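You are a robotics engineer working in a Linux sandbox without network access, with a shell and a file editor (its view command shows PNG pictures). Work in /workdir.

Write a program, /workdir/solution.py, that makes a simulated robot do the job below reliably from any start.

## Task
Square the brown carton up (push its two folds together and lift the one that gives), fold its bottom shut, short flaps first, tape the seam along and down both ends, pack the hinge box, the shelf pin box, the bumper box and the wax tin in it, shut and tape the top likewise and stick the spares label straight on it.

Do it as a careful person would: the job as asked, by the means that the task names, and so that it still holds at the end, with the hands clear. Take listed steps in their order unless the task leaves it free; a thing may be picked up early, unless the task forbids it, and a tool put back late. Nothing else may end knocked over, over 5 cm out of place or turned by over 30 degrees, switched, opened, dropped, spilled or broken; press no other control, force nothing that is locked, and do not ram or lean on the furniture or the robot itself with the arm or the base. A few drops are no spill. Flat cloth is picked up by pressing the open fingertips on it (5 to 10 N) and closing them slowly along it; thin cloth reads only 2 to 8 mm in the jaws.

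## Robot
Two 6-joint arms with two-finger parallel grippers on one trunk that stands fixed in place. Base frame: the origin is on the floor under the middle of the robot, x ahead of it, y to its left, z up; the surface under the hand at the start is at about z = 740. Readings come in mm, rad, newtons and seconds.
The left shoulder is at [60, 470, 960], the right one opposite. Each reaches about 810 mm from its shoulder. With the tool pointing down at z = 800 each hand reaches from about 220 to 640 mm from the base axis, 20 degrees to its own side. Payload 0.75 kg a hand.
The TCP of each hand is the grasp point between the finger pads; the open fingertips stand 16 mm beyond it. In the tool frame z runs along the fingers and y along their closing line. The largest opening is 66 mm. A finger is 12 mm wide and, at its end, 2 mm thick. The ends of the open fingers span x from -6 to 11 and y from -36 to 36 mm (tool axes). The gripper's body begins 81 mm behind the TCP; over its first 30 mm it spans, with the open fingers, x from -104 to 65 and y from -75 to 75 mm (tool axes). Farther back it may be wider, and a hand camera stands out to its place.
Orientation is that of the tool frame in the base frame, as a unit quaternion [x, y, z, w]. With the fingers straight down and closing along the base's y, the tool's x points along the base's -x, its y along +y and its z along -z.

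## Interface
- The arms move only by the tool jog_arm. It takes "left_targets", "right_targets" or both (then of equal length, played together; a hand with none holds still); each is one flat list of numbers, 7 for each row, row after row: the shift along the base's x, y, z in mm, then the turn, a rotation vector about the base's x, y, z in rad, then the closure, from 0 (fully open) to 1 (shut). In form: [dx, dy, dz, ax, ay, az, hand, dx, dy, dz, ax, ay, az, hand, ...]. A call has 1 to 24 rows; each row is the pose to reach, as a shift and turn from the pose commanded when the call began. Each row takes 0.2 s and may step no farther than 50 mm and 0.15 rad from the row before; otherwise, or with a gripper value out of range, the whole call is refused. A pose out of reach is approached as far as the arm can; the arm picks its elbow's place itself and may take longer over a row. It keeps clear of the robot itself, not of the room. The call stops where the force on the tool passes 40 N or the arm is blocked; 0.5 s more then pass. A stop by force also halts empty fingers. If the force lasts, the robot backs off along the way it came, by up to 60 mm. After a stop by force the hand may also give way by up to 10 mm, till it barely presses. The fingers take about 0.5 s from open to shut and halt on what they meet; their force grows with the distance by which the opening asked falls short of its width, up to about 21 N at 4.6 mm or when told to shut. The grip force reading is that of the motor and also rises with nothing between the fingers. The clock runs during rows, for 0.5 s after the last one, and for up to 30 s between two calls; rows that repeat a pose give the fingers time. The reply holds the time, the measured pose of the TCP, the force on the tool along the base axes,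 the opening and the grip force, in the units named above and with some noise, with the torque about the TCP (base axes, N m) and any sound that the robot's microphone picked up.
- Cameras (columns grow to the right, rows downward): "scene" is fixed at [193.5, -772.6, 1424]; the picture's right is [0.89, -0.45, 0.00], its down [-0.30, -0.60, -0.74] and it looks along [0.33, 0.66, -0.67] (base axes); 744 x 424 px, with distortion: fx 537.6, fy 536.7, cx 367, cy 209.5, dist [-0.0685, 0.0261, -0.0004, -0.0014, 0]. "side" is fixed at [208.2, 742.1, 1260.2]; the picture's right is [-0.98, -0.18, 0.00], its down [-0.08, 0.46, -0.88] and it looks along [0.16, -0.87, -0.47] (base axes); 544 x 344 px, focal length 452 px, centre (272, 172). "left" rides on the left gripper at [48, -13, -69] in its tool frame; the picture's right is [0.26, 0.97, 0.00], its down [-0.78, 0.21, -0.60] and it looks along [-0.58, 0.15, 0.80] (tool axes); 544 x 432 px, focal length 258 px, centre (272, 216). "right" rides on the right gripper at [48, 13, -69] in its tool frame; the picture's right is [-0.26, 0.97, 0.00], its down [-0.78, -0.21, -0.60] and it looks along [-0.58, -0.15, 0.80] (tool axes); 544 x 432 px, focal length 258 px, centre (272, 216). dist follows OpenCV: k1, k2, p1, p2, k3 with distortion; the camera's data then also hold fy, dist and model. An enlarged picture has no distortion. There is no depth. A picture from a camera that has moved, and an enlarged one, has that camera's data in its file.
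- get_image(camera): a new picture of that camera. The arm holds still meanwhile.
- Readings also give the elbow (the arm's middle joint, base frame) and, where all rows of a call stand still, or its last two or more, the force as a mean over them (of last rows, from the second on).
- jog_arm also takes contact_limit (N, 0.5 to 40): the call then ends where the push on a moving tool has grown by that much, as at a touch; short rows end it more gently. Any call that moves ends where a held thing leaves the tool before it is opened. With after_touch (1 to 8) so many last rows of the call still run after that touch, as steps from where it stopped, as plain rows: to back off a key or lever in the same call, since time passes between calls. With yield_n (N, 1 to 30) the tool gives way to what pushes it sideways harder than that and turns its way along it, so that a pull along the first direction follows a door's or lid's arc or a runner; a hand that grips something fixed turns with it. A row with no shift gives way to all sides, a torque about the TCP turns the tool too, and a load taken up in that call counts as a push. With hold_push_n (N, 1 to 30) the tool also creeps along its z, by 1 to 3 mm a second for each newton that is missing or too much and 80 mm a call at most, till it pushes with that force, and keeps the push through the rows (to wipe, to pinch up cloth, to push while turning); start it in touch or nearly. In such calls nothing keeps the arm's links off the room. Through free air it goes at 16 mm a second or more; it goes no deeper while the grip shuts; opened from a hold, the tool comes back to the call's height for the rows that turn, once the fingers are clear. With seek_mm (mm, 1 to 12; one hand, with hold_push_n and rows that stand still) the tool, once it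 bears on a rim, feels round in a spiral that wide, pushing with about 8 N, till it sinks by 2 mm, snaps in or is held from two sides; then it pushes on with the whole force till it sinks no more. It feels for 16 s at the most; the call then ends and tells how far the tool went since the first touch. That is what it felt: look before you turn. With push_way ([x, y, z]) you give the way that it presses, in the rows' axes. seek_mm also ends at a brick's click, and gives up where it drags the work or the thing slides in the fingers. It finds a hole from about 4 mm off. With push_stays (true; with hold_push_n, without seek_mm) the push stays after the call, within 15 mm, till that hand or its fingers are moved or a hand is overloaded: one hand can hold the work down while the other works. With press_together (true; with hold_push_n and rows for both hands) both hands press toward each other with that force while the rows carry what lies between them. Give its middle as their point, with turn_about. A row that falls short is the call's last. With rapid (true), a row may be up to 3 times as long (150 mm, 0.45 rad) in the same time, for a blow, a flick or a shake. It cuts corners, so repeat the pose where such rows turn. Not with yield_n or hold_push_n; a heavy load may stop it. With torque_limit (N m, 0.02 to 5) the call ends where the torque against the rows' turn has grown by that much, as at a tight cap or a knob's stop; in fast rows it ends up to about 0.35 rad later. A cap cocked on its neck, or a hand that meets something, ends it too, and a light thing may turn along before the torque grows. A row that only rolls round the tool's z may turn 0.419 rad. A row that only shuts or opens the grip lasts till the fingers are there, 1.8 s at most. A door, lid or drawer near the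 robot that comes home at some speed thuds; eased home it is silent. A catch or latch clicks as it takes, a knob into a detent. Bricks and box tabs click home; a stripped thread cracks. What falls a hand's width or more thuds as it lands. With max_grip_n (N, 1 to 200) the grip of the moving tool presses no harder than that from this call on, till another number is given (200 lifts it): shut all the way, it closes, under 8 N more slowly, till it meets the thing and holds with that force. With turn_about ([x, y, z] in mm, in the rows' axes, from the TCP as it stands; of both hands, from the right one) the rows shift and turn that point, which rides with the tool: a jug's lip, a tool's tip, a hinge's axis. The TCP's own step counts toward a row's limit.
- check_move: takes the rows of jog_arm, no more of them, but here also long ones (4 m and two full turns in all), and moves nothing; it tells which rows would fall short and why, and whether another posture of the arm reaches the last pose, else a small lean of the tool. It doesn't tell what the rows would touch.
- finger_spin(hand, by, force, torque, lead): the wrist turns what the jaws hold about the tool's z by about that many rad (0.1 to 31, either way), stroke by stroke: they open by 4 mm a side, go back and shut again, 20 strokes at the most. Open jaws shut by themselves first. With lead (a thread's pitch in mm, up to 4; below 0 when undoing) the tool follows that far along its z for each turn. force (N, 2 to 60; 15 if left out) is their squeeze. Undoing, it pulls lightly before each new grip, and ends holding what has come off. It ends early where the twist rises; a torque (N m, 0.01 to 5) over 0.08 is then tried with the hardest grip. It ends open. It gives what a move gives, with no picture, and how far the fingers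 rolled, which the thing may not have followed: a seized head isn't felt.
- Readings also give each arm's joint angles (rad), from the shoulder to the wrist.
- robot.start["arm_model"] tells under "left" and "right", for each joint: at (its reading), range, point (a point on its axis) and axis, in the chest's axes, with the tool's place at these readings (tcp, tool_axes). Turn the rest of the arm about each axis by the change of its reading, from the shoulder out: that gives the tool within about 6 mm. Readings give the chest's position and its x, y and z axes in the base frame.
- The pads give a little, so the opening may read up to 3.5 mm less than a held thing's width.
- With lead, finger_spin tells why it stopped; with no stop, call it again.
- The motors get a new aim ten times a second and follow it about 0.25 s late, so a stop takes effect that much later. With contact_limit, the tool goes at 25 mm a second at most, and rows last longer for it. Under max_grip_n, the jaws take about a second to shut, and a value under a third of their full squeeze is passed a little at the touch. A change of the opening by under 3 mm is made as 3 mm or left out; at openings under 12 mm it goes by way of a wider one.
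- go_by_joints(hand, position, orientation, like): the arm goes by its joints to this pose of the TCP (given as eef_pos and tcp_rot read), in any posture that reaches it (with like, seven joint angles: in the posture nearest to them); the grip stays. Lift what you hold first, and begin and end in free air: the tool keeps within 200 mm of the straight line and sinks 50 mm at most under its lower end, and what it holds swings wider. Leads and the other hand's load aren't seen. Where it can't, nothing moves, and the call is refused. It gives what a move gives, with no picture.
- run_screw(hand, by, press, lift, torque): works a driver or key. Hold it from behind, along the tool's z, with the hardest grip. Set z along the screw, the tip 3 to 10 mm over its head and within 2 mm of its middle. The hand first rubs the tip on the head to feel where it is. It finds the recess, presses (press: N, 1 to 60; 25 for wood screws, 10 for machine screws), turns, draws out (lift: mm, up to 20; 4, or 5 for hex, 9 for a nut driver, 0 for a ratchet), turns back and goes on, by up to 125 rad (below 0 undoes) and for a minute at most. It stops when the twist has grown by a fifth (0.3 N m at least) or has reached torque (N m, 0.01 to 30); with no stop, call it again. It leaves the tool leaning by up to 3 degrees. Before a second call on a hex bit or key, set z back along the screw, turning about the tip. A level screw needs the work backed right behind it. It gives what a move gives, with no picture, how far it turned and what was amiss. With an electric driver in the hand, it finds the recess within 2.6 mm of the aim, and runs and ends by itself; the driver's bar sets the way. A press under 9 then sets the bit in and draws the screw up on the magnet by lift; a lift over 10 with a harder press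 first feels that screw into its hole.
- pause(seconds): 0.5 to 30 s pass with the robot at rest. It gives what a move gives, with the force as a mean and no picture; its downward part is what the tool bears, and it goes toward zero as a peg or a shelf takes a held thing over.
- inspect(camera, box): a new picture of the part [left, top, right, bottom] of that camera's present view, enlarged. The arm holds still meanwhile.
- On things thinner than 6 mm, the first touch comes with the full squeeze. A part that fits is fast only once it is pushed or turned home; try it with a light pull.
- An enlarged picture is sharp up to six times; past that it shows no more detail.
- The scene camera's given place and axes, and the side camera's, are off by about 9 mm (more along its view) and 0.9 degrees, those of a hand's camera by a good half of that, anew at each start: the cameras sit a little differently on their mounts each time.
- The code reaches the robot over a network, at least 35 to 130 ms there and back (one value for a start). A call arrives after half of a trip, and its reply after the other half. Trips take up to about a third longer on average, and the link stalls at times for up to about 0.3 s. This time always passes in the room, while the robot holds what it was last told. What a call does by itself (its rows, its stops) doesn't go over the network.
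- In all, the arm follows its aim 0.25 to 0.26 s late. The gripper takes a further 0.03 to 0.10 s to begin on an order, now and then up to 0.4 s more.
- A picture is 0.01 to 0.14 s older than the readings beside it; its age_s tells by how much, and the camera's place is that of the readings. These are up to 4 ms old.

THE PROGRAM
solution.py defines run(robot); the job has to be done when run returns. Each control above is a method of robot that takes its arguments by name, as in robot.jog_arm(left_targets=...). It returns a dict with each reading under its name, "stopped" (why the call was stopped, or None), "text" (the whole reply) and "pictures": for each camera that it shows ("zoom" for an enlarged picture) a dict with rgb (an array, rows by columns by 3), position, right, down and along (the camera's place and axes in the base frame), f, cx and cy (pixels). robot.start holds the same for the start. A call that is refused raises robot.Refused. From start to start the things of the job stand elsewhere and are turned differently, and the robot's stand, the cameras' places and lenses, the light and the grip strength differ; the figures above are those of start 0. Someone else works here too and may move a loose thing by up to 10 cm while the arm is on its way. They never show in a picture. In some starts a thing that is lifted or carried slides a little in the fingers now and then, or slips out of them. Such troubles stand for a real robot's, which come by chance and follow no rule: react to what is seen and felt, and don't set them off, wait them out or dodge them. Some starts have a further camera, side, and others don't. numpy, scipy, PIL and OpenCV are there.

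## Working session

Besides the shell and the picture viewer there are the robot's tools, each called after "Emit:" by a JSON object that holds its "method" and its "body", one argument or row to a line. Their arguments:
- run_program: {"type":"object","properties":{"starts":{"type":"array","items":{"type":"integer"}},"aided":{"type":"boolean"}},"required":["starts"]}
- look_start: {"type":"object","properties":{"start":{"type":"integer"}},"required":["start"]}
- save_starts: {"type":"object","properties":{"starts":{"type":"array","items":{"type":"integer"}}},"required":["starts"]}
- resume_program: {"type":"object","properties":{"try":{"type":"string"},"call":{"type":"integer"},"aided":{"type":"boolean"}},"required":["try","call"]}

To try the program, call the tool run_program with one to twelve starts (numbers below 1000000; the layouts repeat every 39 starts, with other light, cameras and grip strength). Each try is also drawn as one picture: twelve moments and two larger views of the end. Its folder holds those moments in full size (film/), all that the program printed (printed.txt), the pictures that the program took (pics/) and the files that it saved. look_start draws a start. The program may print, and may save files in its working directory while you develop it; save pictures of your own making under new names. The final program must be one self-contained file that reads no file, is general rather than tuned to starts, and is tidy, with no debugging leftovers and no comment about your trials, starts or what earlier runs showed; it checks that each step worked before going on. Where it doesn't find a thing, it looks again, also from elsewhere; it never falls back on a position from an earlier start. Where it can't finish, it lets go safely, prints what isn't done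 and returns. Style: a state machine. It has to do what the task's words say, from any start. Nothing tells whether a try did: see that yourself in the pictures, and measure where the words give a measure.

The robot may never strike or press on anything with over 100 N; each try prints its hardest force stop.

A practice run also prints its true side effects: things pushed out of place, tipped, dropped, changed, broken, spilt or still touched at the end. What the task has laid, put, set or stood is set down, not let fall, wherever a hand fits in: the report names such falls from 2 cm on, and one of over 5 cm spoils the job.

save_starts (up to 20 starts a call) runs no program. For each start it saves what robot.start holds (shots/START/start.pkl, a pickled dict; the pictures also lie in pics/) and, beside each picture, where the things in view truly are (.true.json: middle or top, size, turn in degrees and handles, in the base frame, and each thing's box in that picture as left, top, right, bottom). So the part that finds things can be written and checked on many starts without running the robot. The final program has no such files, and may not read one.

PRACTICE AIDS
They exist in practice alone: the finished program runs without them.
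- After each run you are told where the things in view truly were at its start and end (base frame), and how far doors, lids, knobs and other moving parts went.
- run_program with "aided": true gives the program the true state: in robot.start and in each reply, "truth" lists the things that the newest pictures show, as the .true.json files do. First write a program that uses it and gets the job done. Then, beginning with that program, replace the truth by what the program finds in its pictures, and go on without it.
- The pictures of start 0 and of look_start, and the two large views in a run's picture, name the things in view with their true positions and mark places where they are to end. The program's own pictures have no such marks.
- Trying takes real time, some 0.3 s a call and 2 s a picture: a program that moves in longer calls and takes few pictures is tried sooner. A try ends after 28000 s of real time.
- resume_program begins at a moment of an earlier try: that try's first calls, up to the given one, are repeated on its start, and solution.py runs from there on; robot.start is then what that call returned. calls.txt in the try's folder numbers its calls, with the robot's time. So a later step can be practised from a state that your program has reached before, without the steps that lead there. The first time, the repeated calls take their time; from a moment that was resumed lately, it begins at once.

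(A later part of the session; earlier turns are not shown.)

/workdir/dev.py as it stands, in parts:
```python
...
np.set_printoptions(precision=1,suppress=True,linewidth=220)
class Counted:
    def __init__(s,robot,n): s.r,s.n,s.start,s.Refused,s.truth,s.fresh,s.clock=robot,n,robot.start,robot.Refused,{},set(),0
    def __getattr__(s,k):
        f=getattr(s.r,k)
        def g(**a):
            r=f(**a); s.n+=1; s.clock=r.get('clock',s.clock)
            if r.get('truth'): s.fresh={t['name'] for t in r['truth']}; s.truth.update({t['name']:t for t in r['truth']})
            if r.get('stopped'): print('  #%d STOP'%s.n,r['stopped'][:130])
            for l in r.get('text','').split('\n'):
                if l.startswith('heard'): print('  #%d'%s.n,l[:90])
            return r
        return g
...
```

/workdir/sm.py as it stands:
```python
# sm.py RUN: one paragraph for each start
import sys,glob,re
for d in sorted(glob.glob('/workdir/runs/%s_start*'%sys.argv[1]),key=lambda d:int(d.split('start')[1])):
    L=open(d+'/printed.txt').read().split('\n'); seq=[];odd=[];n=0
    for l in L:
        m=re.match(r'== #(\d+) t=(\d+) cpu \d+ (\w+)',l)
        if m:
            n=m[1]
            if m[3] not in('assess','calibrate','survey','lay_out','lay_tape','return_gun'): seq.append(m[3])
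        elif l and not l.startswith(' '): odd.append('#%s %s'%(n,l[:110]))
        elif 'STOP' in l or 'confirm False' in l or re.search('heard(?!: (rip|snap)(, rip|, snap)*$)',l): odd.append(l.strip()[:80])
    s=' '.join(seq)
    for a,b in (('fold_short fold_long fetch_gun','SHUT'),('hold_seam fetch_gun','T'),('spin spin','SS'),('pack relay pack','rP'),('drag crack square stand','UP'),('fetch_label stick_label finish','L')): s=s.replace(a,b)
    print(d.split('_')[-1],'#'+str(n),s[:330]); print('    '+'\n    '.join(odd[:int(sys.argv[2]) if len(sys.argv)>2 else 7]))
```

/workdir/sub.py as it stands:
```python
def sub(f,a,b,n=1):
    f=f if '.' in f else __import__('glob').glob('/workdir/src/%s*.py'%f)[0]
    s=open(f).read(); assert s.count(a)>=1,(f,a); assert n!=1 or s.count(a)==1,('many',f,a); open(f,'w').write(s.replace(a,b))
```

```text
truly, parts that move: brown carton left bottom flap turns from 90 (shut) to 0 (open) degrees: 0 at the start, -147.5 to 23.3 on the way, -103.5 at the end; brown carton front bottom flap turns from 90 (shut) to 0 (open) degrees: 0 at the start, -1.1 to 112.2 on the way, 112.1 at the end; brown carton left wall turns from 90 (shut) to 0 (open) degrees: 2 at the start, 2 to 135 on the way, 87.6 at the end; brown carton back bottom flap turns from 90 (shut) to 0 (open) degrees: 0 at the start, -0.9 to 111.9 on the way, 111.7 at the end; brown carton back wall turns from 90 (shut) to 0 (open) degrees: 178 at the start, 45 to 178 on the way, 92.4 at the end; brown carton left top flap turns from 90 (shut) to 0 (open) degrees: 0 at the start, -1.4 to 0 on the way, -0.9 at the end; brown carton right bottom flap turns from 90 (shut) to 0 (open) degrees: -0 at the start, -60.8 to 15.7 on the way, -6.8 at the end; brown carton front top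 flap turns from 90 (shut) to 0 (open) degrees: 0 at the start, -6.6 to 7.8 on the way, -2.6 at the end
d_long
== #490 t=918 cpu 58 fetch_gun
   taped ##...........##...
  #492 seen [ 335.5 -173.    -5.5] sh 85 [90. 90.] [90. 79.] [1.19] | true c[340, -174, 876] y-3.7 bBf=112 btf=4 fBf=112 lBf=-103 lw=89 rBf=-7
fetch_gun: the long flaps are not held down
== #492 t=920 cpu 58 recover
== #495 t=924 cpu 58 assess
  #498 seen [ 333.5 -175.5   -3.8] sh 89 [90. 90.] [72. 60.] [1.32] | true c[336, -180, 876] y-4.2 bBf=112 fBf=112 lBf=-103 lw=89 rBf=-7
== #498 t=926 cpu 59 shift
== #503 t=938 cpu 59 assess
  #506 seen [ 353.  -153.     0.5] sh 86 [90. 90.] [72. 60.] [1.22] | true c[354, -162, 876] y0.7 bBf=112 fBf=112 lBf=-104 lw=89 rBf=-7
== #506 t=942 cpu 60 fold_long
== #517 t=959 cpu 60 fetch_gun
   taped ##................
  #519 seen [ 349.  -180.    -5.5] sh 86 [90. 90.] [90. 76.] [1.08] | true c[350, -185, 876] y-5.0 bBf=112 btf=6 fBf=112 lBf=-103 lw=88 rBf=-7
fetch_gun: the long flaps are not held down
== #519 t=961 cpu 60 recover
== #522 t=965 cpu 60 assess
  #525 seen [ 348.5 -180.    -3.8] sh 89 [90. 90.] [72. 69.] [1.26] | true c[350, -185, 876] y-5.2 bBf=112 fBf=112 lBf=-103 lw=88 rBf=-7
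== #525 t=968 cpu 61 shift
== #531 t=980 cpu 61 assess
  #534 seen [ 350.5 -156.     1.2] sh 89 [90. 90.] [72. 62.] [1.22] | true c[350, -160, 876] y1.2 bBf=112 fBf=112 lBf=-104 lw=89 rBf=-7
== #534 t=984 cpu 61 fold_long
== #546 t=1003 cpu 62 fetch_gun
  #548 seen [ 338.5 -179.5   -5.2] sh 88 [90. 90.] [73. 73.] [1.25] | true c[340, -182, 876] y-5.4 bBf=112 btf=4 fBf=112 lBf=-104 lw=88 rBf=-7
fetch_gun: the long flaps are not held down
== #548 t=1005 cpu 62 recover
== #551 t=1009 cpu 62 assess
  #554 seen [ 338.5 -177.5   -4. ] sh 89 [90. 90.] [73. 67.] [1.31] | true c[340, -182, 876] y-5.4 bBf=112 fBf=112 lBf=-104 lw=88 rBf=-7
== #554 t=1011 cpu 63 shift
== #560 t=1024 cpu 63 assess
  #563 seen [ 351.  -155.     0.5] sh 86 [90. 90.] [72. 63.] [1.17] | true c[351, -163, 876] y0.9 bBf=112 fBf=112 lBf=-104 lw=88 rBf=-7
== #563 t=1028 cpu 63 fold_long
== #575 t=1047 cpu 63 fetch_gun
   taped ##................
  #577 seen [ 351.  -183.    -6.5] sh 86 [90. 90.] [90. 76.] [1.08] | true c[352, -188, 876] y-6.4 bBf=112 btf=6 fBf=112 ftf=-3 lBf=-104 lw=88 rBf=-7
fetch_gun: the long flaps are not held down
Not done: shutting and taping the bottom, packing the hinge box, packing the wax tin, packing the shelf pin box, packing the bumper box, shutting and taping the top, sticking the label on
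END failures {'clear': 1, 'crack': 1, 'fetch_gun': 6, 'fold_long': 1, 'fold_short': 1}

start 50: the program ran to its end; ended at 902 s after 477 calls; force stops 2, the hardest at 43 N; side effects: spares wax was dropped, not set down; wax tin was let fall 25 cm into its place; picture: runs/110_start50/film.png
truly, at the start (base frame, mm): brown carton middle [326.0, -64.0, 742.0], turned -87.0 degrees; hinge box middle [404.0, 132.0, 760.0], turned 45.0 degrees; brown carton inside top [282.0, -66.0, 828.0], turned -87.0 degrees; shelf pin box middle [295.0, 187.0, 755.0], turned -178.0 degrees; bumper box middle [318.0, 398.0, 752.0], turned -156.0 degrees; wax tin middle [397.0, 272.0, 757.0], turned -55.0 degrees; spares label middle [599.0, 153.0, 815.0], turned -52.0 degrees; brown carton left wall middle [324.0, -29.0, 749.0], turned to 2.0 degrees (shut 90.0, open 0.0); brown carton left top flap middle [414.0, -24.0, 749.0], turned to 0.0 degrees (shut 90.0, open 0.0); brown carton front top flap middle [420.0, -59.0, 742.0], turned to 0.0 degrees (shut 90.0, open 0.0); brown carton back wall middle [336.0, -233.0, 752.0], turned to 178.0 degrees (shut 90.0, open 0.0); brown carton left bottom flap middle [235.0, -34.0, 749.0], turned to 0.0 degrees (shut 90.0, open 0.0); brown carton front bottom flap middle [233.0, -69.0, 742.0], turned to 0.0 degrees (shut 90.0, open 0.0); brown carton back top flap middle [430.0, -228.0, 752.0], turned to 0.0 degrees (shut 90.0, open 0.0); brown carton back bottom flap middle [242.0, -239.0, 752.0], turned to 0.0 degrees (shut 90.0, open 0.0); brown carton right wall middle [338.0, -269.0, 745.0], turned to 2.0 degrees (shut 90.0, open 0.0)
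truly, at the end (base frame, mm): brown carton middle [363.0, -307.0, 792.0], turned 148.0 degrees; hinge box middle [429.0, -228.0, 764.0], turned 56.0 degrees; brown carton inside top [410.0, -234.0, 748.0], turned 148.0 degrees; shelf pin box middle [295.0, 187.0, 755.0], turned -178.0 degrees; bumper box middle [318.0, 398.0, 752.0], turned -156.0 degrees; wax tin middle [358.0, -179.0, 764.0], turned 21.0 degrees; spares label middle [599.0, 153.0, 815.0], turned -52.0 degrees; brown carton front top flap middle [346.0, -334.0, 872.0], turned to -47.5 degrees (shut 90.0, open 0.0); brown carton left top flap middle [515.0, -301.0, 882.0], turned to 0.5 degrees (shut 90.0, open 0.0); red tape gun middle [503.0, -423.0, 769.0], turned 2.0 degrees; brown carton right top flap middle [321.0, -178.0, 880.0], turned to 18.5 degrees (shut 90.0, open 0.0); brown carton left wall middle [515.0, -301.0, 792.0], turned to 92.0 degrees (shut 90.0, open 0.0); packing tape roll middle [410.0, -643.0, 764.0], turned 90.0 degrees; brown carton front bottom flap middle [386.0, -271.0, 742.0], turned to 90.0 degrees (shut 90.0, open 0.0); brown carton back top flap middle [478.0, -138.0, 873.0], turned to -46.7 degrees (shut 90.0, open 0.0); brown carton left bottom flap middle [480.0, -277.0, 745.0], turned to 89.7 degrees (shut 90.0, open 0.0)
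truly, parts that move: brown carton left wall turns from 90 (shut) to 0 (open) degrees: 2 at the start, 2 to 135 on the way, 92 at the end; brown carton left top flap turns from 90 (shut) to 0 (open) degrees: 0 at the start, 0 to 0.5 on the way, 0.5 at the end; brown carton front top flap turns from 90 (shut) to 0 (open) degrees: 0 at the start, -82.9 to 1.3 on the way, -47.5 at the end; brown carton back wall turns from 90 (shut) to 0 (open) degrees: 178 at the start, 45 to 178 on the way, 88 at the end; brown carton left bottom flap turns from 90 (shut) to 0 (open) degrees: 0 at the start, 0 to 152.6 on the way, 89.7 at the end; brown carton front bottom flap turns from 90 (shut) to 0 (open) degrees: 0 at the start, 0 to 90.3 on the way, 90 at the end; brown carton back top flap turns from 90 (shut) to 0 (open) degrees: 0 at the start, -81.3 to 9.2 on the way, -46.7 at the end; brown carton back bottom flap turns from 90 (shut) to 0 (open) degrees: 0 at the start, -2 to 90.3 on the way, 90 at the end
2 cpu 57 assess
  #385 seen [ 441.  -265.5  -27. ] sh 90 [0. 0.] [-75. -75.] [0.8] | true c[412, -236, 792] y57.4 btf=-47 fBf=90 ftf=-48 lw=92 rBf=90 rtf=18
== #385 t=764 cpu 58 pack
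== #385 t=764 cpu 60 relay
relay: the wax tin cannot be brought within reach
== #385 t=764 cpu 63 recover
== #386 t=771 cpu 63 assess
  #396 seen [ 448.5 -270.5  -36.2] sh 90 [0. 0.] [-75. -75.] [0.79] | true c[412, -236, 792] y57.4 bBf=90 btf=-47 fBf=90 ftf=-48 rBf=90 rtf=18
== #396 t=789 cpu 64 shift
shift: the hands find no way to do this step
== #396 t=789 cpu 64 recover
== #397 t=791 cpu 64 assess
  #407 seen [ 448.5 -270.5  -36.2] sh 90 [0. 0.] [-75. -75.] [0.79] | true c[412, -236, 792] y57.4 bBf=90 btf=-47 fBf=90 ftf=-48 rBf=90 rtf=18
assess: the carton is not as it should be
== #407 t=803 cpu 65 recover
== #408 t=805 cpu 65 assess
  #418 seen [ 448.5 -270.5  -37.2] sh 90 [0. 0.] [-75. -75.] [0.78] | true c[412, -236, 792] y57.4 bBf=90 btf=-47 fBf=90 ftf=-48 rBf=90 rtf=18
== #418 t=816 cpu 66 shift
shift: the hands find no way to do this step
== #418 t=816 cpu 66 recover
== #419 t=818 cpu 66 assess
  #429 seen [ 448.5 -270.5  -37.2] sh 90 [0. 0.] [-75. -75.] [0.78] | true c[412, -236, 792] y57.4 bBf=90 btf=-47 fBf=90 ftf=-48 rBf=90 rtf=18
assess: the carton is not as it should be
== #429 t=830 cpu 67 recover
== #430 t=831 cpu 67 assess
  #440 seen [ 448.5 -270.5  -37.2] sh 90 [0. 0.] [-75. -75.] [0.78] | true c[412, -236, 792] y57.4 bBf=90 btf=-47 fBf=90 ftf=-48 rBf=90 rtf=18
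assess: the carton is not as it should be
== #440 t=844 cpu 68 recover
== #441 t=846 cpu 68 assess
  #451 seen [ 448.5 -270.5  -37.2] sh 90 [0. 0.] [-75. -75.] [0.78] | true c[412, -236, 792] y57.4 bBf=90 btf=-47 fBf=90 ftf=-48 rBf=90 rtf=18
assess: the carton is not as it should be
== #451 t=858 cpu 70 recover
== #452 t=860 cpu 70 assess
  #462 seen [ 448.5 -270.   -37.2] sh 90 [0. 0.] [-75. -75.] [0.79] | true c[412, -236, 792] y57.4 bBf=90 btf=-47 fBf=90 ftf=-48 rBf=90 rtf=18
== #462 t=873 cpu 71 pack
== #462 t=873 cpu 73 relay
relay: the wax tin cannot be brought within reach
== #462 t=873 cpu 75 recover
== #463 t=879 cpu 75 assess
  #473 seen [ 448.5 -270.   -37.2] sh 90 [0. 0.] [-75. -75.] [0.79] | true c[412, -236, 792] y57.4 bBf=90 btf=-47 fBf=90 ftf=-48 rBf=90 rtf=18
assess: the carton is not as it should be
Not done: packing the wax tin, packing the shelf pin box, packing the bumper box, shutting and taping the top, sticking the label on
END failures {'pack': 1, 'assess': 6, 'relay': 2}

start 51: the program ran to its end; ended at 1463 s after 779 calls; force stops 1, the hardest at 40 N; side effects: spares back top is still touched; spares front top is still touched; spares gun is still touched; picture: runs/110_start51/film.png
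truly, at the start (base frame, mm): brown carton middle [460.0, -98.0, 742.0], turned -90.0 degrees; hinge box middle [332.0, 81.0, 760.0], turned -42.0 degrees; brown carton inside top [415.0, -98.0, 828.0], turned -90.0 degrees; shelf pin box middle [522.0, 83.0, 755.0], turned 177.0 degrees; bumper box middle [494.0, 214.0, 752.0], turned -110.0 degrees; wax tin middle [324.0, 286.0, 757.0], turned 89.0 degrees; spares label middle [605.0, 142.0, 815.0], turned -90.0 degrees; brown carton left bottom flap middle [370.0, -63.0, 749.0], turned to 0.0 degrees (shut 90.0, open 0.0); brown carton front bottom flap middle [366.0, -98.0, 742.0], turned to 0.0 degrees (shut 90.0, open 0.0); brown carton left wall middle [460.0, -63.0, 749.0], turned to 2.0 degrees (shut 90.0, open 0.0); brown carton back bottom flap middle [366.0, -268.0, 752.0], turned to 0.0 degrees (shut 90.0, open 0.0); brown carton back wall middle [460.0, -268.0, 752.0], turned to 178.0 degrees (shut 90.0, open 0.0); brown carton right bottom flap middle [370.0, -303.0, 745.0], turned to -0.0 degrees (shut 90.0, open 0.0); brown carton left top flap middle [550.0, -63.0, 749.0], turned to 0.0 degrees (shut 90.0, open 0.0); brown carton front top flap middle [554.0, -98.0, 742.0], turned to 0.0 degrees (shut 90.0, open 0.0); label feeder middle [631.0, 142.0, 777.0], turned -90.0 degrees
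truly, at the end (base frame, mm): brown carton middle [289.0, -152.0, 792.0], turned 93.0 degrees; hinge box middle [391.0, -147.0, 764.0], turned 3.0 degrees; brown carton inside top [376.0, -148.0, 748.0], turned 93.0 degrees; shelf pin box middle [354.0, -151.0, 799.0], turned 3.0 degrees; bumper box middle [353.0, -151.0, 826.0], turned -178.0 degrees; wax tin middle [420.0, -146.0, 801.0], turned 92.0 degrees; spares label middle [605.0, 142.0, 815.0], turned -90.0 degrees; brown carton right top flap middle [371.0, -72.0, 837.0], turned to 92.9 degrees (shut 90.0, open 0.0); brown carton front top flap middle [332.0, -150.0, 843.0], turned to 90.4 degrees (shut 90.0, open 0.0); brown carton back top flap middle [419.0, -150.0, 843.0], turned to 90.3 degrees (shut 90.0, open 0.0); red tape gun middle [555.0, -511.0, 951.0], turned 11.0 degrees; brown carton right wall middle [370.0, -28.0, 792.0], turned to 91.3 degrees (shut 90.0, open 0.0); brown carton right bottom flap middle [371.0, -72.0, 745.0], turned to 89.8 degrees (shut 90.0, open 0.0); brown carton back wall middle [463.0, -148.0, 792.0], turned to 88.7 degrees (shut 90.0, open 0.0); brown carton front bottom flap middle [332.0, -150.0, 742.0], turned to 90.1 degrees (shut 90.0, open 0.0); brown carton back bottom flap middle [419.0, -150.0, 742.0], turned to 90.1 degrees (shut 90.0, open 0.0)
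truly, parts that move: brown carton left bottom flap turns from 90 (shut) to 0 (open) degrees: 0 at the start, 0 to 152.4 on the way, 89.9 at the end; brown carton front bottom flap turns from 90 (shut) to 0 (open) degrees: 0 at the start, 0 to 90.4 on the way, 90.1 at the end; brown carton left wall turns from 90 (shut) to 0 (open) degrees: 2 at the start, 2 to 135 on the way, 91.3 at the end; brown carton back bottom flap turns from 90 (shut) to 0 (open) degrees: 0 at the start, 0 to 90.4 on the way, 90.1 at the end; brown carton back wall turns from 90 (shut) to 0 (open) degrees: 178 at the start, 45 to 178 on the way, 88.7 at the end; brown carton right bottom flap turns from 90 (shut) to 0 (open) degrees: -0 at the start, -0 to 152.6 on the way, 89.8 at the end; brown carton left top flap turns from 90 (shut) to 0 (open) degrees: 0 at the start, 0 to 150.7 on the way, 91.8 at the end; brown carton front top flap turns from 90 (shut) to 0 (open) degrees: 0 at the start, -83.5 to 90.4 on the way, 90.4 at the end
lw=91 rBf=92
== #600 t=1118 cpu 63 flare
== #605 t=1139 cpu 63 assess
  #608 seen [ 377.  -149.5    3. ] sh 90 [0. 0.] [-46. -46.] [1.16] | true c[376, -150, 792] y2.8 btf=-48 ftf=-49 lBf=90 lw=91 rBf=90
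== #608 t=1141 cpu 63 pack
== #608 t=1141 cpu 64 relay
  #613 confirm True hinge [328, 154, 151] err [ 2.1 -0.6] 1
== #622 t=1168 cpu 65 pack
  #626 confirm True hinge [316, 63, 180] err [ 2.9 -0.2] 0
  packed hinge [393, -144, -177] err [2.2 3.3] 0 [391.0, -147.0, 764.0] 0
== #641 t=1204 cpu 65 assess
  #644 seen [ 377.  -149.     3.2] sh 90 [0. 0.] [-46. -46.] [1.14] | true c[376, -150, 792] y2.8 btf=-48 ftf=-49 lBf=90 lw=91 rBf=90
== #644 t=1208 cpu 66 pack
== #644 t=1208 cpu 67 relay
  #647 confirm True wax [326, 286, 0] err [1.6 0.2] 0
== #657 t=1231 cpu 69 pack
  #660 confirm True wax [292, 59, 0] err [ 4.2 -0.5] 0
  packed wax [426, -143, 3] err [6.4 3.4] 0 [420.0, -146.0, 801.0] 0
== #677 t=1266 cpu 70 assess
  #680 seen [ 377.  -149.5    2.8] sh 90 [0. 0.] [-44. -44.] [1.12] | true c[376, -150, 792] y2.8 btf=-48 ftf=-49 lBf=90 lw=91 rBf=90
== #680 t=1270 cpu 71 pack
== #680 t=1270 cpu 71 relay
  #683 confirm True shelf [433, 140, 181] err [ 2.8 -1. ] 1
== #692 t=1293 cpu 74 pack
  #695 confirm True shelf [314, 89, 210] err [1.4 0. ] -0
  packed shelf [357, -151, 2] err [2.6 0.5] -1 [354.0, -151.0, 799.0] 0
== #712 t=1332 cpu 75 assess
  #715 seen [ 377.  -150.     2.8] sh 90 [0. 0.] [-44. -44.] [1.08] | true c[376, -150, 792] y2.8 btf=-48 ftf=-49 lBf=90 lw=91 rBf=90
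== #715 t=1335 cpu 75 pack
== #715 t=1335 cpu 76 relay
  #718 confirm True bumper [495, 214, 70] err [ 1.1 -0.4] 0
== #727 t=1359 cpu 77 pack
  #730 confirm True bumper [312, 61, 0] err [ 2.5 -0.3] 0
  packed bumper [356, -149, 4] err [1.5 2. ] 0 [354.0, -151.0, 826.0] 0
== #747 t=1393 cpu 78 assess
  #750 seen [ 377.  -149.5    3. ] sh 90 [0. 0.] [-43. -43.] [1.04] | true c[376, -150, 792] y2.8 btf=-48 ftf=-49 lBf=90 lw=91 rBf=90
== #750 t=1397 cpu 79 fold_short
== #757 t=1423 cpu 79 assess
  #760 seen [ 378.  -149.     2.8] sh 90 [90. 90.] [-42. -42.] [1.05] | true c[376, -150, 792] y2.8 btf=-48 ftf=-49 lBf=90 ltf=92 lw=91 rBf=90 rtf=93
== #760 t=1425 cpu 79 fold_long
== #770 t=1444 cpu 80 fetch_gun
   taped ..............#...
  #772 seen [ 378.  -146.5    2.8] sh 90 [90. 90.] [90. 90.] [1.18] | true c[376, -150, 792] y2.6 bBf=90 btf=90 fBf=90 ftf=90 ltf=92 rBf=90 rtf=93
  #775 confirm True tape [476, -528, 10] err [0.8 1. ] 0
END failures {'clear': 1, 'lay_tape': 5, 'hold_seam': 1}

start 52: the program ran to its end; ended at 1477 s after 748 calls; force stops 0; side effects: none; picture: runs/110_start52/film.png
truly, at the start (base frame, mm): brown carton middle [390.0, -40.0, 742.0], turned -102.0 degrees; hinge box middle [465.0, 161.0, 760.0], turned -52.0 degrees; brown carton inside top [347.0, -31.0, 828.0], turned -102.0 degrees; shelf pin box middle [318.0, 239.0, 755.0], turned -144.0 degrees; bumper box middle [490.0, 306.0, 752.0], turned 113.0 degrees; wax tin middle [594.0, 19.0, 757.0], turned -2.0 degrees; spares label middle [586.0, 192.0, 815.0], turned -96.0 degrees; brown carton back wall middle [355.0, -206.0, 752.0], turned to 178.0 degrees (shut 90.0, open 0.0); brown carton back bottom flap middle [263.0, -187.0, 752.0], turned to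 0.0 degrees (shut 90.0, open 0.0); brown carton front bottom flap middle [298.0, -21.0, 742.0], turned to 0.0 degrees (shut 90.0, open 0.0); brown carton left wall middle [397.0, -6.0, 749.0], turned to 2.0 degrees (shut 90.0, open 0.0); brown carton left bottom flap middle [310.0, 13.0, 749.0], turned to 0.0 degrees (shut 90.0, open 0.0); brown carton right wall middle [347.0, -241.0, 745.0], turned to 2.0 degrees (shut 90.0, open 0.0); brown carton right bottom flap middle [259.0, -222.0, 745.0], turned to -0.0 degrees (shut 90.0, open 0.0); brown carton back top flap middle [447.0, -226.0, 752.0], turned to 0.0 degrees (shut 90.0, open 0.0); brown carton front top flap middle [482.0, -60.0, 742.0], turned to 0.0 degrees (shut 90.0, open 0.0)
truly, at the end (base frame, mm): brown carton middle [435.0, -154.0, 792.0], turned -88.0 degrees; hinge box middle [334.0, -154.0, 763.0], turned -179.0 degrees; brown carton inside top [348.0, -157.0, 748.0], turned -88.0 degrees; shelf pin box middle [368.0, -151.0, 798.0], turned 2.0 degrees; bumper box middle [369.0, -152.0, 826.0], turned -179.0 degrees; wax tin middle [305.0, -153.0, 800.0], turned 180.0 degrees; spares label middle [554.0, 261.0, 775.0], turned -11.0 degrees; brown carton right top flap middle [352.0, -233.0, 837.0], turned to 92.7 degrees (shut 90.0, open 0.0); brown carton left top flap middle [345.0, -75.0, 837.0], turned to 92.7 degrees (shut 90.0, open 0.0); brown carton right wall middle [352.0, -276.0, 792.0], turned to 91.8 degrees (shut 90.0, open 0.0); brown carton left wall middle [345.0, -32.0, 792.0], turned to 91.8 degrees (shut 90.0, open 0.0); brown carton back top flap middle [305.0, -152.0, 843.0], turned to 90.4 degrees (shut 90.0, open 0.0); brown carton front top flap middle [392.0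, -155.0, 843.0], turned to 90.3 degrees (shut 90.0, open 0.0); brown carton back wall middle [261.0, -154.0, 792.0], turned to 88.2 degrees (shut 90.0, open 0.0); brown carton left bottom flap middle [345.0, -75.0, 745.0], turned to 89.7 degrees (shut 90.0, open 0.0); red tape gun middle [478.0, -421.0, 769.0], turned 24.0 degrees
truly, parts that move: brown carton back wall turns from 90 (shut) to 0 (open) degrees: 178 at the start, 45 to 178 on the way, 88.2 at the end; brown carton back bottom flap turns from 90 (shut) to 0 (open) degrees: 0 at the start, -2.2 to 90.3 on the way, 90 at the end; brown carton front bottom flap turns from 90 (shut) to 0 (open) degrees: 0 at the start, 0 to 90.3 on the way, 90 at the end; brown carton left wall turns from 90 (shut) to 0 (open) degrees: 2 at the start, 2 to 135 on the way, 91.8 at the end; brown carton left bottom flap turns from 90 (shut) to 0 (open) degrees: 0 at the start, 0 to 152.4 on the way, 89.7 at the end; brown carton right wall turns from 90 (shut) to 0 (open) degrees: 2 at the start, 2 to 135 on the way, 91.8 at the end; brown carton right bottom flap turns from 90 (shut) to 0 (open) degrees: -0 at the start, -0 to 149.1 on the way, 89.7 at the end; brown carton back top flap turns from 90 (shut) to 0 (open) degrees: 0 at the start, -81.9 to 90.4 on the way, 90.4 at the end
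.6 btf=90 ftf=90 lBf=90 ltf=93 lw=92 rBf=90 rtf=93
== #654 t=1292 cpu 68 fetch_label
== #667 t=1322 cpu 68 stick_label
  label in hand (array([-127.2,   14. ,   77. ,  114. ]), np.float64(-0.017257217980804856)) {'name': 'spares label', 'centre': [554.0, 261.0, 775.0], 'size': [76.0, 114.0, 0.0], 'yaw': -11.0, 'tilt': 65, 'foot_top_z': [740.0, 809.0]}
stick_label: the label is not in the grip
== #671 t=1328 cpu 68 recover
== #674 t=1331 cpu 68 assess
   taped ##################
  #678 seen [ 350.5 -153.5    1.5] sh 90 [90. 90.] [90. 90.] [1.22] | true c[348, -154, 792] y1.6 btf=90 ftf=90 lBf=90 ltf=93 lw=92 rBf=90 rtf=93
== #678 t=1340 cpu 69 fetch_label
  #690 STOP stopped in row 4 (left hand): the held thing left the tool; the commanded pose is now the measured one
== #692 t=1370 cpu 69 stick_label
  label in hand (array([-131.5,   14. ,   77.5,  114. ]), np.float64(0.026456471409377017)) {'name': 'spares label', 'centre': [554.0, 261.0, 775.0], 'size': [76.0, 114.0, 0.0], 'yaw': -11.0, 'tilt': 65, 'foot_top_z': [740.0, 809.0]}
stick_label: the label is not in the grip
== #696 t=1375 cpu 69 recover
== #699 t=1379 cpu 69 assess
   taped ##################
  #704 seen [ 350.5 -153.5    1.5] sh 90 [90. 90.] [90. 90.] [1.21] | true c[348, -154, 792] y1.6 btf=90 ftf=90 lBf=90 ltf=93 lw=92 rBf=90 rtf=93
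== #704 t=1384 cpu 70 fetch_label
== #717 t=1415 cpu 70 stick_label
  label in hand (array([-138.,    8.,   82.,  105.]), np.float64(-0.00927593707475656)) {'name': 'spares label', 'centre': [554.0, 261.0, 775.0], 'size': [76.0, 114.0, 0.0], 'yaw': -11.0, 'tilt': 65, 'foot_top_z': [740.0, 809.0]}
stick_label: the label is not in the grip
== #720 t=1419 cpu 71 recover
== #723 t=1423 cpu 71 assess
   taped ##################
  #727 seen [ 350.  -153.5    1.5] sh 90 [90. 90.] [90. 90.] [1.22] | true c[348, -154, 792] y1.6 btf=90 ftf=90 lBf=90 ltf=93 lw=92 rBf=90 rtf=93
== #727 t=1432 cpu 71 fetch_label
== #738 t=1460 cpu 72 stick_label
  label in hand (array([-138.,   10.,   81.,  108.]), np.float64(-0.005838238693734942)) {'name': 'spares label', 'centre': [554.0, 261.0, 775.0], 'size': [76.0, 114.0, 0.0], 'yaw': -11.0, 'tilt': 65, 'foot_top_z': [740.0, 809.0]}
stick_label: the label is not in the grip
== #741 t=1464 cpu 72 recover
== #744 t=1468 cpu 72 assess
   taped ##################
  #748 seen [ 350.  -154.5    1.5] sh 90 [90. 90.] [90. 90.] [1.16] | true c[348, -154, 792] y1.6 btf=90 ftf=90 lBf=90 ltf=93 lw=92 rBf=90 rtf=93
END failures {'stick_label': 5}

start 56: the program ran to its end; ended at 1698 s after 873 calls; force stops 0; side effects: none; picture: runs/110_start56/film.png
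truly, at the start (base frame, mm): brown carton middle [423.0, -142.0, 742.0], turned -113.0 degrees; hinge box middle [375.0, 111.0, 760.0], turned 97.0 degrees; brown carton inside top [382.0, -124.0, 828.0], turned -113.0 degrees; shelf pin box middle [288.0, 243.0, 755.0], turned 89.0 degrees; bumper box middle [384.0, 278.0, 752.0], turned 110.0 degrees; wax tin middle [497.0, 197.0, 757.0], turned -62.0 degrees; spares label middle [609.0, 106.0, 815.0], turned -63.0 degrees; brown carton left wall middle [436.0, -109.0, 749.0], turned to 2.0 degrees (shut 90.0, open 0.0); brown carton left bottom flap middle [354.0, -74.0, 749.0], turned to 0.0 degrees (shut 90.0, open 0.0); brown carton front bottom flap middle [336.0, -105.0, 742.0], turned to 0.0 degrees (shut 90.0, open 0.0); brown carton left top flap middle [519.0, -144.0, 749.0], turned to 0.0 degrees (shut 90.0, open 0.0); brown carton front top flap middle [509.0, -178.0, 742.0], turned to 0.0 degrees (shut 90.0, open 0.0); brown carton back wall middle [356.0, -298.0, 752.0], turned to 178.0 degrees (shut 90.0, open 0.0); brown carton back bottom flap middle [270.0, -261.0, 752.0], turned to 0.0 degrees (shut 90.0, open 0.0); brown carton back top flap middle [443.0, -335.0, 752.0], turned to 0.0 degrees (shut 90.0, open 0.0); brown carton right wall middle [342.0, -330.0, 745.0], turned to 2.0 degrees (shut 90.0, open 0.0)
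truly, at the end (base frame, mm): brown carton middle [438.0, -158.0, 792.0], turned -89.0 degrees; hinge box middle [336.0, -157.0, 763.0], turned -178.0 degrees; brown carton inside top [351.0, -160.0, 748.0], turned -89.0 degrees; shelf pin box middle [365.0, -157.0, 798.0], turned -179.0 degrees; bumper box middle [370.0, -155.0, 826.0], turned -178.0 degrees; wax tin middle [302.0, -157.0, 800.0], turned 118.0 degrees; spares label middle [629.0, 72.0, 815.0], turned -49.0 degrees; brown carton left top flap middle [348.0, -78.0, 837.0], turned to 92.5 degrees (shut 90.0, open 0.0); brown carton right top flap middle [354.0, -235.0, 837.0], turned to 92.6 degrees (shut 90.0, open 0.0); brown carton left wall middle [349.0, -35.0, 792.0], turned to 92.0 degrees (shut 90.0, open 0.0); brown carton right wall middle [354.0, -278.0, 792.0], turned to 92.0 degrees (shut 90.0, open 0.0); brown carton back top flap middle [308.0, -155.0, 843.0], turned to 90.3 degrees (shut 90.0, open 0.0); brown carton front top flap middle [395.0, -159.0, 843.0], turned to 90.3 degrees (shut 90.0, open 0.0); brown carton left bottom flap middle [348.0, -78.0, 745.0], turned to 89.7 degrees (shut 90.0, open 0.0); brown carton back wall middle [264.0, -155.0, 792.0], turned to 88.0 degrees (shut 90.0, open 0.0); red tape gun middle [458.0, -505.0, 769.0], turned 5.0 degrees
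truly, parts that move: brown carton left wall turns from 90 (shut) to 0 (open) degrees: 2 at the start, 2 to 135 on the way, 92 at the end; brown carton left bottom flap turns from 90 (shut) to 0 (open) degrees: 0 at the start, 0 to 151.9 on the way, 89.7 at the end; brown carton front bottom flap turns from 90 (shut) to 0 (open) degrees: 0 at the start, 0 to 90.3 on the way, 90 at the end; brown carton left top flap turns from 90 (shut) to 0 (open) degrees: 0 at the start, 0 to 152 on the way, 92.5 at the end; brown carton front top flap turns from 90 (shut) to 0 (open) degrees: 0 at the start, -77.9 to 90.4 on the way, 90.3 at the end; brown carton back wall turns from 90 (shut) to 0 (open) degrees: 178 at the start, 45 to 178 on the way, 88 at the end; brown carton back bottom flap turns from 90 (shut) to 0 (open) degrees: 0 at the start, -2.4 to 90.3 on the way, 90 at the end; brown carton back top flap turns from 90 (shut) to 0 (open) degrees: 0 at the start, -81.4 to 90.4 on the way, 90.3 at the end
6] centre err [0.4 0.8 1.3] tilt 90/89 yaw 91/96
  #783 heard: rip
  #784 heard: rip
  #786 heard: rip
  #787 heard: rip
  #789 heard: rip
  #790 heard: snap
== #791 t=1563 cpu 79 return_gun
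  #792 hold [-62.1 -17.8  18.1  53.1] centre err [ 3.3 -0.5  0.3] tilt 93/90 yaw 79/92
  #794 hold [-62.4 -16.2  19.1  50.8] centre err [-0.9 -0.5 -0.6] tilt 51/50 yaw 7/6
  #799 confirm True tape [455, -506, 5] err [-3.2 -0.7] 0
== #800 t=1581 cpu 80 assess
   taped ###############...
  #804 seen [ 350.  -157.     1.2] sh 90 [90. 90.] [90. 90.] [1.09] | true c[352, -156, 792] y1.2 btf=90 ftf=90 lBf=90 ltf=92 lw=92 rBf=90 rtf=93
== #804 t=1589 cpu 80 fetch_label
== #819 t=1616 cpu 81 stick_label
  label in hand (array([-123.8,   11. ,   76.8,  110.2]), np.float64(-0.10658820478536654)) {'name': 'spares label', 'centre': [620.0, 88.0, 815.0], 'size': [76.0, 114.0, 0.0], 'yaw': -56.0, 'tilt': 0, 'foot_top_z': [814.0, 816.0]}
stick_label: the label is not in the grip
== #822 t=1620 cpu 81 recover
== #825 t=1625 cpu 81 assess
   taped ###############...
  #830 seen [ 350.  -156.     1.2] sh 90 [90. 90.] [90. 90.] [1.09] | true c[352, -156, 792] y1.2 btf=90 ftf=90 lBf=90 ltf=92 lw=92 rBf=90 rtf=93
== #830 t=1630 cpu 82 fetch_label
fetch_label: the hands find no way to do this step
== #833 t=1637 cpu 82 recover
== #836 t=1641 cpu 82 assess
   taped ###############...
  #839 seen [ 350. -157.    1.] sh 90 [90. 90.] [90. 90.] [1.09] | true c[352, -156, 792] y1.2 btf=90 ftf=90 lBf=90 ltf=92 lw=92 rBf=90 rtf=93
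== #839 t=1644 cpu 83 fetch_label
== #853 t=1670 cpu 83 stick_label
  label in hand (array([-128.5,    8. ,   78. ,  108. ]), np.float64(-0.05893353680226331)) {'name': 'spares label', 'centre': [629.0, 72.0, 815.0], 'size': [76.0, 114.0, 0.0], 'yaw': -49.0, 'tilt': 0, 'foot_top_z': [814.0, 816.0]}
stick_label: the label is not in the grip
== #856 t=1674 cpu 83 recover
== #859 t=1678 cpu 83 assess
   taped ###############...
  #864 seen [ 350.  -157.     0.8] sh 90 [90. 90.] [90. 90.] [1.09] | true c[352, -156, 792] y1.2 btf=90 ftf=90 lBf=90 ltf=92 lw=92 rBf=90 rtf=93
== #864 t=1684 cpu 84 fetch_label
fetch_label: the hands find no way to do this step
== #867 t=1691 cpu 84 recover
== #870 t=1695 cpu 84 assess
   taped ###############...
  #873 seen [ 350.  -157.     0.8] sh 90 [90. 90.] [90. 90.] [1.09] | true c[352, -156, 792] y1.2 btf=90 ftf=90 lBf=90 ltf=92 lw=92 rBf=90 rtf=93
END failures {'hold_seam': 1, 'pack': 1, 'fold_long': 1, 'stick_label': 2, 'fetch_label': 2}
```

```bash
cd /workdir; cp -r src bak/src_110; python3 - <<'E'
from sub import sub
sub('dev.py','''class Counted:''','''_log=[]
def print(*a):
    if LOUD: __import__('builtins').print(*a); return
    if not _log: _log.append(open('log.txt','w'))
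    _log[0].write(' '.join(map(str,a))+'\\n'); _log[0].flush()
LOUD=__name__=='solution' and 'dry' in ''.join(__import__('sys').argv[:1]) or __import__('sys').argv[:1]==['x']
class Counted:''')
sub('sm.py',"open(d+'/printed.txt')","open((glob.glob(d+'/log.txt')+[d+'/printed.txt'])[0])")
E
python3 sm.py 110 6 | cut -c1-260
```

```text
start40 #390 clear clear clear UP SHUT SS T shift T roll recover roll recover roll recover roll recover roll recover roll
    #307 confirm False tape [452, -629, 10] err [-3.1  6.4] 2
    #370 roll: the hands find no way to do this step
    #374 roll: the hands find no way to do this step
    #378 roll: the hands find no way to do this step
    #382 roll: the hands find no way to do this step
    #386 roll: the hands find no way to do this step
start41 #653 clear clear clear drag UP SHUT SS shift T roll stand flare rP rP rP rP fold_short fold_long recover fold_long fetch_gun SS shift T L
    #477 fold_long: the hands find no way to do this step
    #653 The carton is packed, taped and labelled; the label is 0 degrees off the seam.
    #653 END failures {'fold_long': 1}
start42 #606 clear clear recover clear recover clear clear clear clear drag UP SHUT recover recover T recover fold_long fetch_gun SS T roll stand flare rP shift rP rP rP recover pack recover pack relay recover pack relay recover pack relay recover pack relay r
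    #69 STOP stopped in row 2 (left hand): the force on the tool passed its limit at
    #61 clear: the shelf pin box is not in the grip
    #80 STOP stopped in row 2 (left hand): the force on the tool passed its limit at
    #75 clear: the shelf pin box is not in the grip
    #229 STOP stopped in row 24 (right hand): the held thing left the tool; the comm
    #229 heard: thud
start43 #647 clear clear clear drag UP SHUT shift SS shift T roll stand flare rP rP rP rP SHUT SS shift T L
    #647 The carton is packed, taped and labelled; the label is 1 degrees off the seam.
    #647 END failures {}
start44 #453 clear clear clear drag UP fold_short shift fold_long fetch_gun recover recover T recover shift T recover shift T recover shift T recover shift T recover shift T
    #178 STOP stopped in row 10 (right hand): the held thing left the tool; the comm
    #178 heard: thud
    #174 lay_tape: an arm was stopped on its way
    #178 return_gun: the tape gun has left the grip
    #195 confirm False tape [327, -488, -2] err [-159.9  212. ] -37
    #197 confirm False tape [390, -350, 60] err [ 12.5 160.7] -44
start45 #691 clear clear clear UP fold_short shift fold_long fetch_gun SS T roll stand flare rP rP rP rP SHUT SS shift T SS shift fetch_label stick_label recover stick_label recover stick_label recover stick_label recover stick_label recover stick_label
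    #686 stick_label: the left arm cannot reach [ 324. -117.  927.]
    #691 stick_label: the left arm cannot reach [ 324. -117.  969.]
    #691 stick_label: the left arm cannot reach [ 324. -117.  969.]
    #691 stick_label: the left arm cannot reach [ 324. -117.  969.]
    #691 stick_label: the left arm cannot reach [ 324. -117.  969.]
    #691 stick_label: the left arm cannot reach [ 324. -117.  969.]
start47 #173 clear clear recover clear clear drag drag drag crack recover clear drag crack recover clear drag crack recover clear drag crack recover clear drag crack recover clear drag crack
    #62 clear: the hinge box is not in the grip
    #77 confirm False hinge [357, -133, -11] err [-3.7 -8.7] -0
    #112 crack: the carton does not open
    #134 crack: the carton does not open
    #155 crack: the hands cannot get at the carton's folds
    #161 crack: the hands cannot get at the carton's folds
start49 #575 clear recover clear clear clear clear drag crack recover clear drag UP fold_short shift shift fold_long fetch_gun recover shift shift fold_long fetch_gun shift fold_long fetch_gun recover shift shift recover fold_long recover shift recover shift f
    #47 clear: the bumper box is not in the grip
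    #62 confirm False bumper [297, 146, 33] err [-0.8 -1.5] 1
    #106 crack: the carton does not open
    #222 STOP stopped in row 6 (left hand): the force on the tool passed its limit a
    #227 fetch_gun: the long flaps are not held down
    #237 STOP stopped in row 3 (left hand): the force on the tool passed its limit a
start50 #463 clear clear UP SHUT SS T roll stand flare rP rP recover recover shift recover shift recover pack relay recover shift recover recover shift recover recover recover recover pack relay recover
    #257 STOP stopped in row 19 (right hand): the force on the tool passed its limit
    #258 STOP stopped in row 11 (right hand): the force on the tool passed its limit
    #346 STOP stopped in row 5 (right hand): the held thing left the tool; the comma
    #351 heard: thud
    #334 pack: the wax tin does not show in the carton
    #353 assess: the carton is not as it should be
start51 #770 clear clear recover clear clear UP SHUT T recover T recover SS shift T T recover T recover T recover T roll stand flare rP rP rP rP SHUT
    #64 STOP stopped in row 5 (left hand): the force on the tool passed its limit at
    #60 clear: the hinge box is not in the grip
    #72 confirm False hinge [366, 84, 138] err [ 2.8 -0.3] 0
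    #234 lay_tape: the hands find no way to do this step
    #262 lay_tape: the right arm cannot reach [ 360. -426. 1211.]
    #411 lay_tape: the right arm cannot reach [ 393. -340. 1140.]
start52 #744 clear clear UP SHUT shift SS T roll stand flare rP rP rP rP SHUT T SS shift T fetch_label stick_label recover fetch_label stick_label recover fetch_label stick_label recover fetch_label stick_label recover fetch_label stick_label recover
    #644 stick_label: the label is not in the grip
    #667 stick_label: the label is not in the grip
    #690 STOP stopped in row 4 (left hand): the held thing left the tool; the comman
    #692 stick_label: the label is not in the grip
    #717 stick_label: the label is not in the grip
    #738 stick_label: the label is not in the grip
start56 #870 clear clear UP SHUT SS T T roll stand flare rP rP rP recover pack rP SHUT fold_long fetch_gun SS shift T fetch_label stick_label recover fetch_label recover fetch_label stick_label recover fetch_label recover
    #454 STOP stopped in row 5 (right hand): the held thing left the tool; the comma
    #444 pack: the shelf pin box is not to be found
    #819 stick_label: the label is not in the grip
    #830 fetch_label: the hands find no way to do this step
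    #853 stick_label: the label is not in the grip
    #864 fetch_label: the hands find no way to do this step
```

```bash
cd /workdir/runs; show(){ awk -v a=$2 -v b=$3 '{ if (match($0,/#[0-9]+/)) n=substr($0,RSTART+1,RLENGTH-1)+0; if (n>=a && n<=b) print }' 110_start$1/printed.txt | grep -v "heard: rip" | cut -c1-${4:-170}; }; echo 50; show 50 252 260; show 50 334 356; sed -n 338,354p 110_start50/calls.txt | cut -c1-60 | tr '\n' ';'; echo; echo 56; show 56 444 490; echo 42; show 42 222 262;  show 42 405 470
```

```text
50
  #257 STOP stopped in row 19 (right hand): the force on the tool passed its limit at 43 N (the readings are from after the stop); the command
  #258 STOP stopped in row 11 (right hand): the force on the tool passed its limit at 40 N (the readings are from after the stop); the command
== #259 t=532 cpu 41 assess
== #334 t=677 cpu 52 pack
  #337 confirm True wax [294, 61, 0] err [ 0.8 -4.3] 0
  #346 STOP stopped in row 5 (right hand): the held thing left the tool; the commanded pose is now the measured one
  #351 heard: thud
pack: the wax tin does not show in the carton
== #352 t=714 cpu 53 recover
== #353 t=715 cpu 53 assess
338 687.8 s jog_arm;339 688.8 s jog_arm;340 689.8 s jog_arm;341 691.2 s jog_arm;342 692.2 s jog_arm;343 694.0 s jog_arm;344 698.5 s jog_arm;345 699.5 s jog_arm;346 701.3 s jog_arm;347 706.5 s jog_arm;348 707.5 s jog_arm;349 708.7 s jog_arm;350 710.9 s jog_arm;351 713.5 s jog_arm;352 713.5 s get_image;353 714.9 s jog_arm;354 718.1 s jog_arm;
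56
== #444 t=909 cpu 61 pack
  #447 confirm True shelf [289, 53, -1] err [-1.6  0. ] 0
  #454 STOP stopped in row 5 (right hand): the held thing left the tool; the commanded pose is now the measured one
pack: the shelf pin box is not to be found
== #481 t=986 cpu 63 recover
== #484 t=990 cpu 63 assess
  #487 seen [ 351.5 -155.5    3.2] sh 90 [0. 0.] [-44. -44.] [1.13] | true c[353, -156, 792] y3.8 btf=-48 ftf=-45 lBf=90 lw=92 rBf=90
== #487 t=994 cpu 64 pack
  #490 confirm True shelf [287, 48, -1] err [-2.4 -0.3] 0
  packed shelf [338, -157, 2] err [-1.3 -0.3] -1 [339.0, -157.0, 799.0] 0
42
  #223 confirm True tape [436, -622, 1] err [-5.3 -0.9] -0
== #227 t=436 cpu 39 lay_tape
  #228 hold [-58.5 -16.7  17.6  48.4] centre err [-2.4 -2.9  4.9] tilt 50/50 yaw 1/2
  #229 STOP stopped in row 24 (right hand): the held thing left the tool; the commanded pose is now the measured one
  #229 heard: thud
lay_tape: an arm was stopped on its way
== #229 t=442 cpu 40 recover
== #229 t=442 cpu 40 return_gun
return_gun: the tape gun has left the grip
== #230 t=443 cpu 40 recover
== #233 t=447 cpu 40 assess
   taped .......##.........
  #236 seen [ 345.5 -151.5    1.8] sh 94 [90. 90.] [90. 90.] [1.11] | true c[345, -150, 876] y1.9 bBf=54 fBf=53 lBf=93 lw=91 rBf=93
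== #236 t=451 cpu 40 hold_seam
== #241 t=459 cpu 41 fetch_gun
   taped ..................
  #243 seen [ 347.5 -154.5    2. ] sh 92 [90. 90.] [90. 90.] [1.05] | true c[348, -154, 876] y1.7 bBf=90 fBf=90 lBf=93 lw=91 rBf=93
  #246 confirm False tape [578, -466, 20] err [101.1 124.2] 37
  #248 confirm False tape [453, -585, 40] err [-24.4   5.1] -33
  #250 confirm False tape [474, -594, 72] err [-3.3 -3.7] -1
fetch_gun: the tape gun does not stay in its place
== #250 t=474 cpu 42 recover
== #255 t=480 cpu 42 assess
  #259 seen [ 361.  -152.5   -2.2] sh 91 [90. 90.] [90. 58.] [1.07] | true c[360, -152, 876] y-2.1 bBf=54 fBf=54 lBf=93 lw=91 rBf=93
== #259 t=488 cpu 43 fold_long
== #411 t=776 cpu 53 assess
  #414 seen [ 349.  -152.     0.8] sh 90 [0. 0.] [2. 2.] [1.16, 0.89] | true c[348, -152, 792] y0.9 lBf=92 lw=91 rBf=92
== #414 t=779 cpu 53 flare
== #419 t=800 cpu 53 assess
  #422 seen [ 346.  -150.     2.8] sh 90 [0. 0.] [-41. -41.] [1.17] | true c[348, -150, 792] y3.5 btf=-48 ftf=-49 lBf=91 lw=91 rBf=91
== #422 t=802 cpu 54 pack
== #422 t=802 cpu 54 relay
  #427 confirm True hinge [354, 215, 150] err [ 0.8 -2. ] -1
== #438 t=834 cpu 55 pack
  #442 confirm True hinge [340, 58, 180] err [ 0.  -0.8] -0
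  #451 STOP stopped in row 11 (right hand): the force on the tool passed its limit at 47 N (the readings are from after the stop); the command
  #452 STOP stopped in row 15 (right hand): the force on the tool passed its limit at 40 N (the readings are from after the stop); the command
  packed hinge [369, -92, -186] err [2.1 1.9] -1 [367.0, -94.0, 767.0] 0
== #457 t=873 cpu 56 assess
  #460 seen [ 335.  -186.    -4.5] sh 90 [0. 0.] [-42. -42.] [1.25] | true c[338, -186, 792] y-4.0 btf=-48 ftf=-48 lBf=90 lw=90 rBf=90 rtf=26
== #460 t=876 cpu 56 shift
== #467 t=893 cpu 57 assess
  #470 seen [ 354. -155.    0.] sh 90 [0. 0.] [-40. -40.] [1.15] | true c[355, -154, 792] y0.5 btf=-48 ftf=-48 lBf=90 lw=90 rBf=90 rtf=26
== #470 t=897 cpu 57 pack
== #470 t=897 cpu 58 relay
```

```bash
cd /workdir; cat > sh.sh <<'E'
#!/bin/bash
# sh.sh RUN START FROM TO [WIDTH]
f=/workdir/runs/$1_start$2/log.txt; [ -f $f ] || f=/workdir/runs/$1_start$2/printed.txt
awk -v a=$3 -v b=$4 '{ if (match($0,/#[0-9]+/)) n=substr($0,RSTART+1,RLENGTH-1)+0; if (n>=a && n<=b) print }' $f | grep -v "heard: rip\|assess$" | sed 's/ t=[0-9]* cpu [0-9]*//; s/(the readings.*//' | cut -c1-${5:-150}
E
chmod +x sh.sh; echo 49; ./sh.sh 110 49 135 226; echo 50; ./sh.sh 110 50 236 266;  echo 51; ./sh.sh 110 51 228 286 100| grep -v "seen\|taped"; echo 47;  ./sh.sh 110 47 92 160
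```

```text
49
  #149 seen [ 432.1 -265.5   13. ] sh 14 [0. 0.] [0. 0.] [0.98] | true c[435, -267, 765] y12.4 lw=14
== #149 square
  #165 seen [ 417.8 -188.3   12. ] sh 82 [0. 0.] [0. 0.] [1.0] | true c[420, -187, 828] y12.3 lw=82
== #165 stand
  #178 seen [ 354.  -145.5   -2. ] sh 82 [0. 0.] [2. 2.] [1.01, 0.64] | true c[354, -144, 876] y-2.6 lw=83
== #178 fold_short
  #187 seen [ 341.  -101.5   37.8] sh 70 [90. 90.] [-17. -17.] [0.87] | true c[355, -108, 876] y57.9 lw=60
== #187 shift
  #203 seen [ 356.5 -151.    26. ] sh 70 [90. 90.] [3. 3.] [0.97] | true c[355, -147, 876] y25.3 lw=65
== #203 shift
  #215 seen [ 337.5 -153.     5. ] sh 88 [90. 90.] [-1. -1.] [0.94] | true c[342, -150, 876] y3.5 lw=86
== #215 fold_long
  #222 STOP stopped in row 6 (left hand): the force on the tool passed its limit at 62 N 
50
  #238 hold [-65.2 -17.9  22.2  53. ] centre err [-1.8 -3.2 -2.2] tilt 54/53 yaw -5/-5
  #243 confirm True tape [495, -413, -5] err [-4.4 -3.4] 0
   taped ##################
  #247 seen [ 340.5 -152.     0.5] sh 94 [90. 90.] [90. 90.] [1.82] | true c[341, -146, 876] y0.5 bBf=90 fBf=90 lBf=93 lw=92 rBf=93
== #247 roll
  #257 STOP stopped in row 19 (right hand): the force on the tool passed its limit at 43 N 
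  #258 STOP stopped in row 11 (right hand): the force on the tool passed its limit at 40 N 
  #264 seen [ 555.  -136.    -0.5] sh 90 [0. 0.] [0. 0.] [1.11, 0.87] | true c[556, -132, 829] y-0.2 bBf=90 lw=92 rBf=92
== #264 stand
51
  #228 confirm True tape [477, -527, 10] err [0.4 0.9] 0
== #234 lay_tape
  #235 hold [-56.  -17.1  20.5  11.5] centre err [5.9 0.6 5.2] tilt 13/14 yaw 10/10
lay_tape: the hands find no way to do this step
== #235 recover
== #237 return_gun
  #238 hold [-56.5 -17.1  20.5  13. ] centre err [6.8 0.5 6.7] tilt 14/17 yaw 10/10
  #240 hold [-57.2 -17.8  20.   37. ] centre err [3.5 0.1 2.9] tilt 37/36 yaw 11/11
  #245 confirm True tape [476, -529, 10] err [0.1 0.1] 0
== #250 hold_seam
== #253 fetch_gun
  #258 confirm True tape [476, -529, 10] err [0.4 0.1] 0
== #262 lay_tape
  #263 hold [-56.  -17.1  17.5  28.5] centre err [ 4.5 -0.8  1.9] tilt 30/26 yaw 10/10
  #268 hold [-57.2 -14.4  15.2  26.2] centre err [-3.9  1.   4.5] tilt 88/89 yaw 88/88
lay_tape: the right arm cannot reach [ 360. -426. 1211.]
== #274 recover
== #274 return_gun
  #275 hold [-56.8 -13.6  14.2  25.8] centre err [-5.9  2.3  4.2] tilt 90/91 yaw 86/84
  #276 heard: snap
  #279 hold [-55.  -15.1  11.6  28.8] centre err [ 6.5 -2.3 10.1] tilt 30/27 yaw 10/10
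  #284 confirm True tape [477, -527, 10] err [0.8 1.2] 0
47
== #92 clear
== #92 drag
== #100 drag
== #109 drag
== #112 crack
crack: the carton does not open
== #126 recover
== #131 clear
== #131 drag
== #134 crack
crack: the carton does not open
== #147 recover
== #152 clear
== #152 drag
== #155 crack
crack: the hands cannot get at the carton's folds
== #155 recover
== #158 clear
== #158 drag
```

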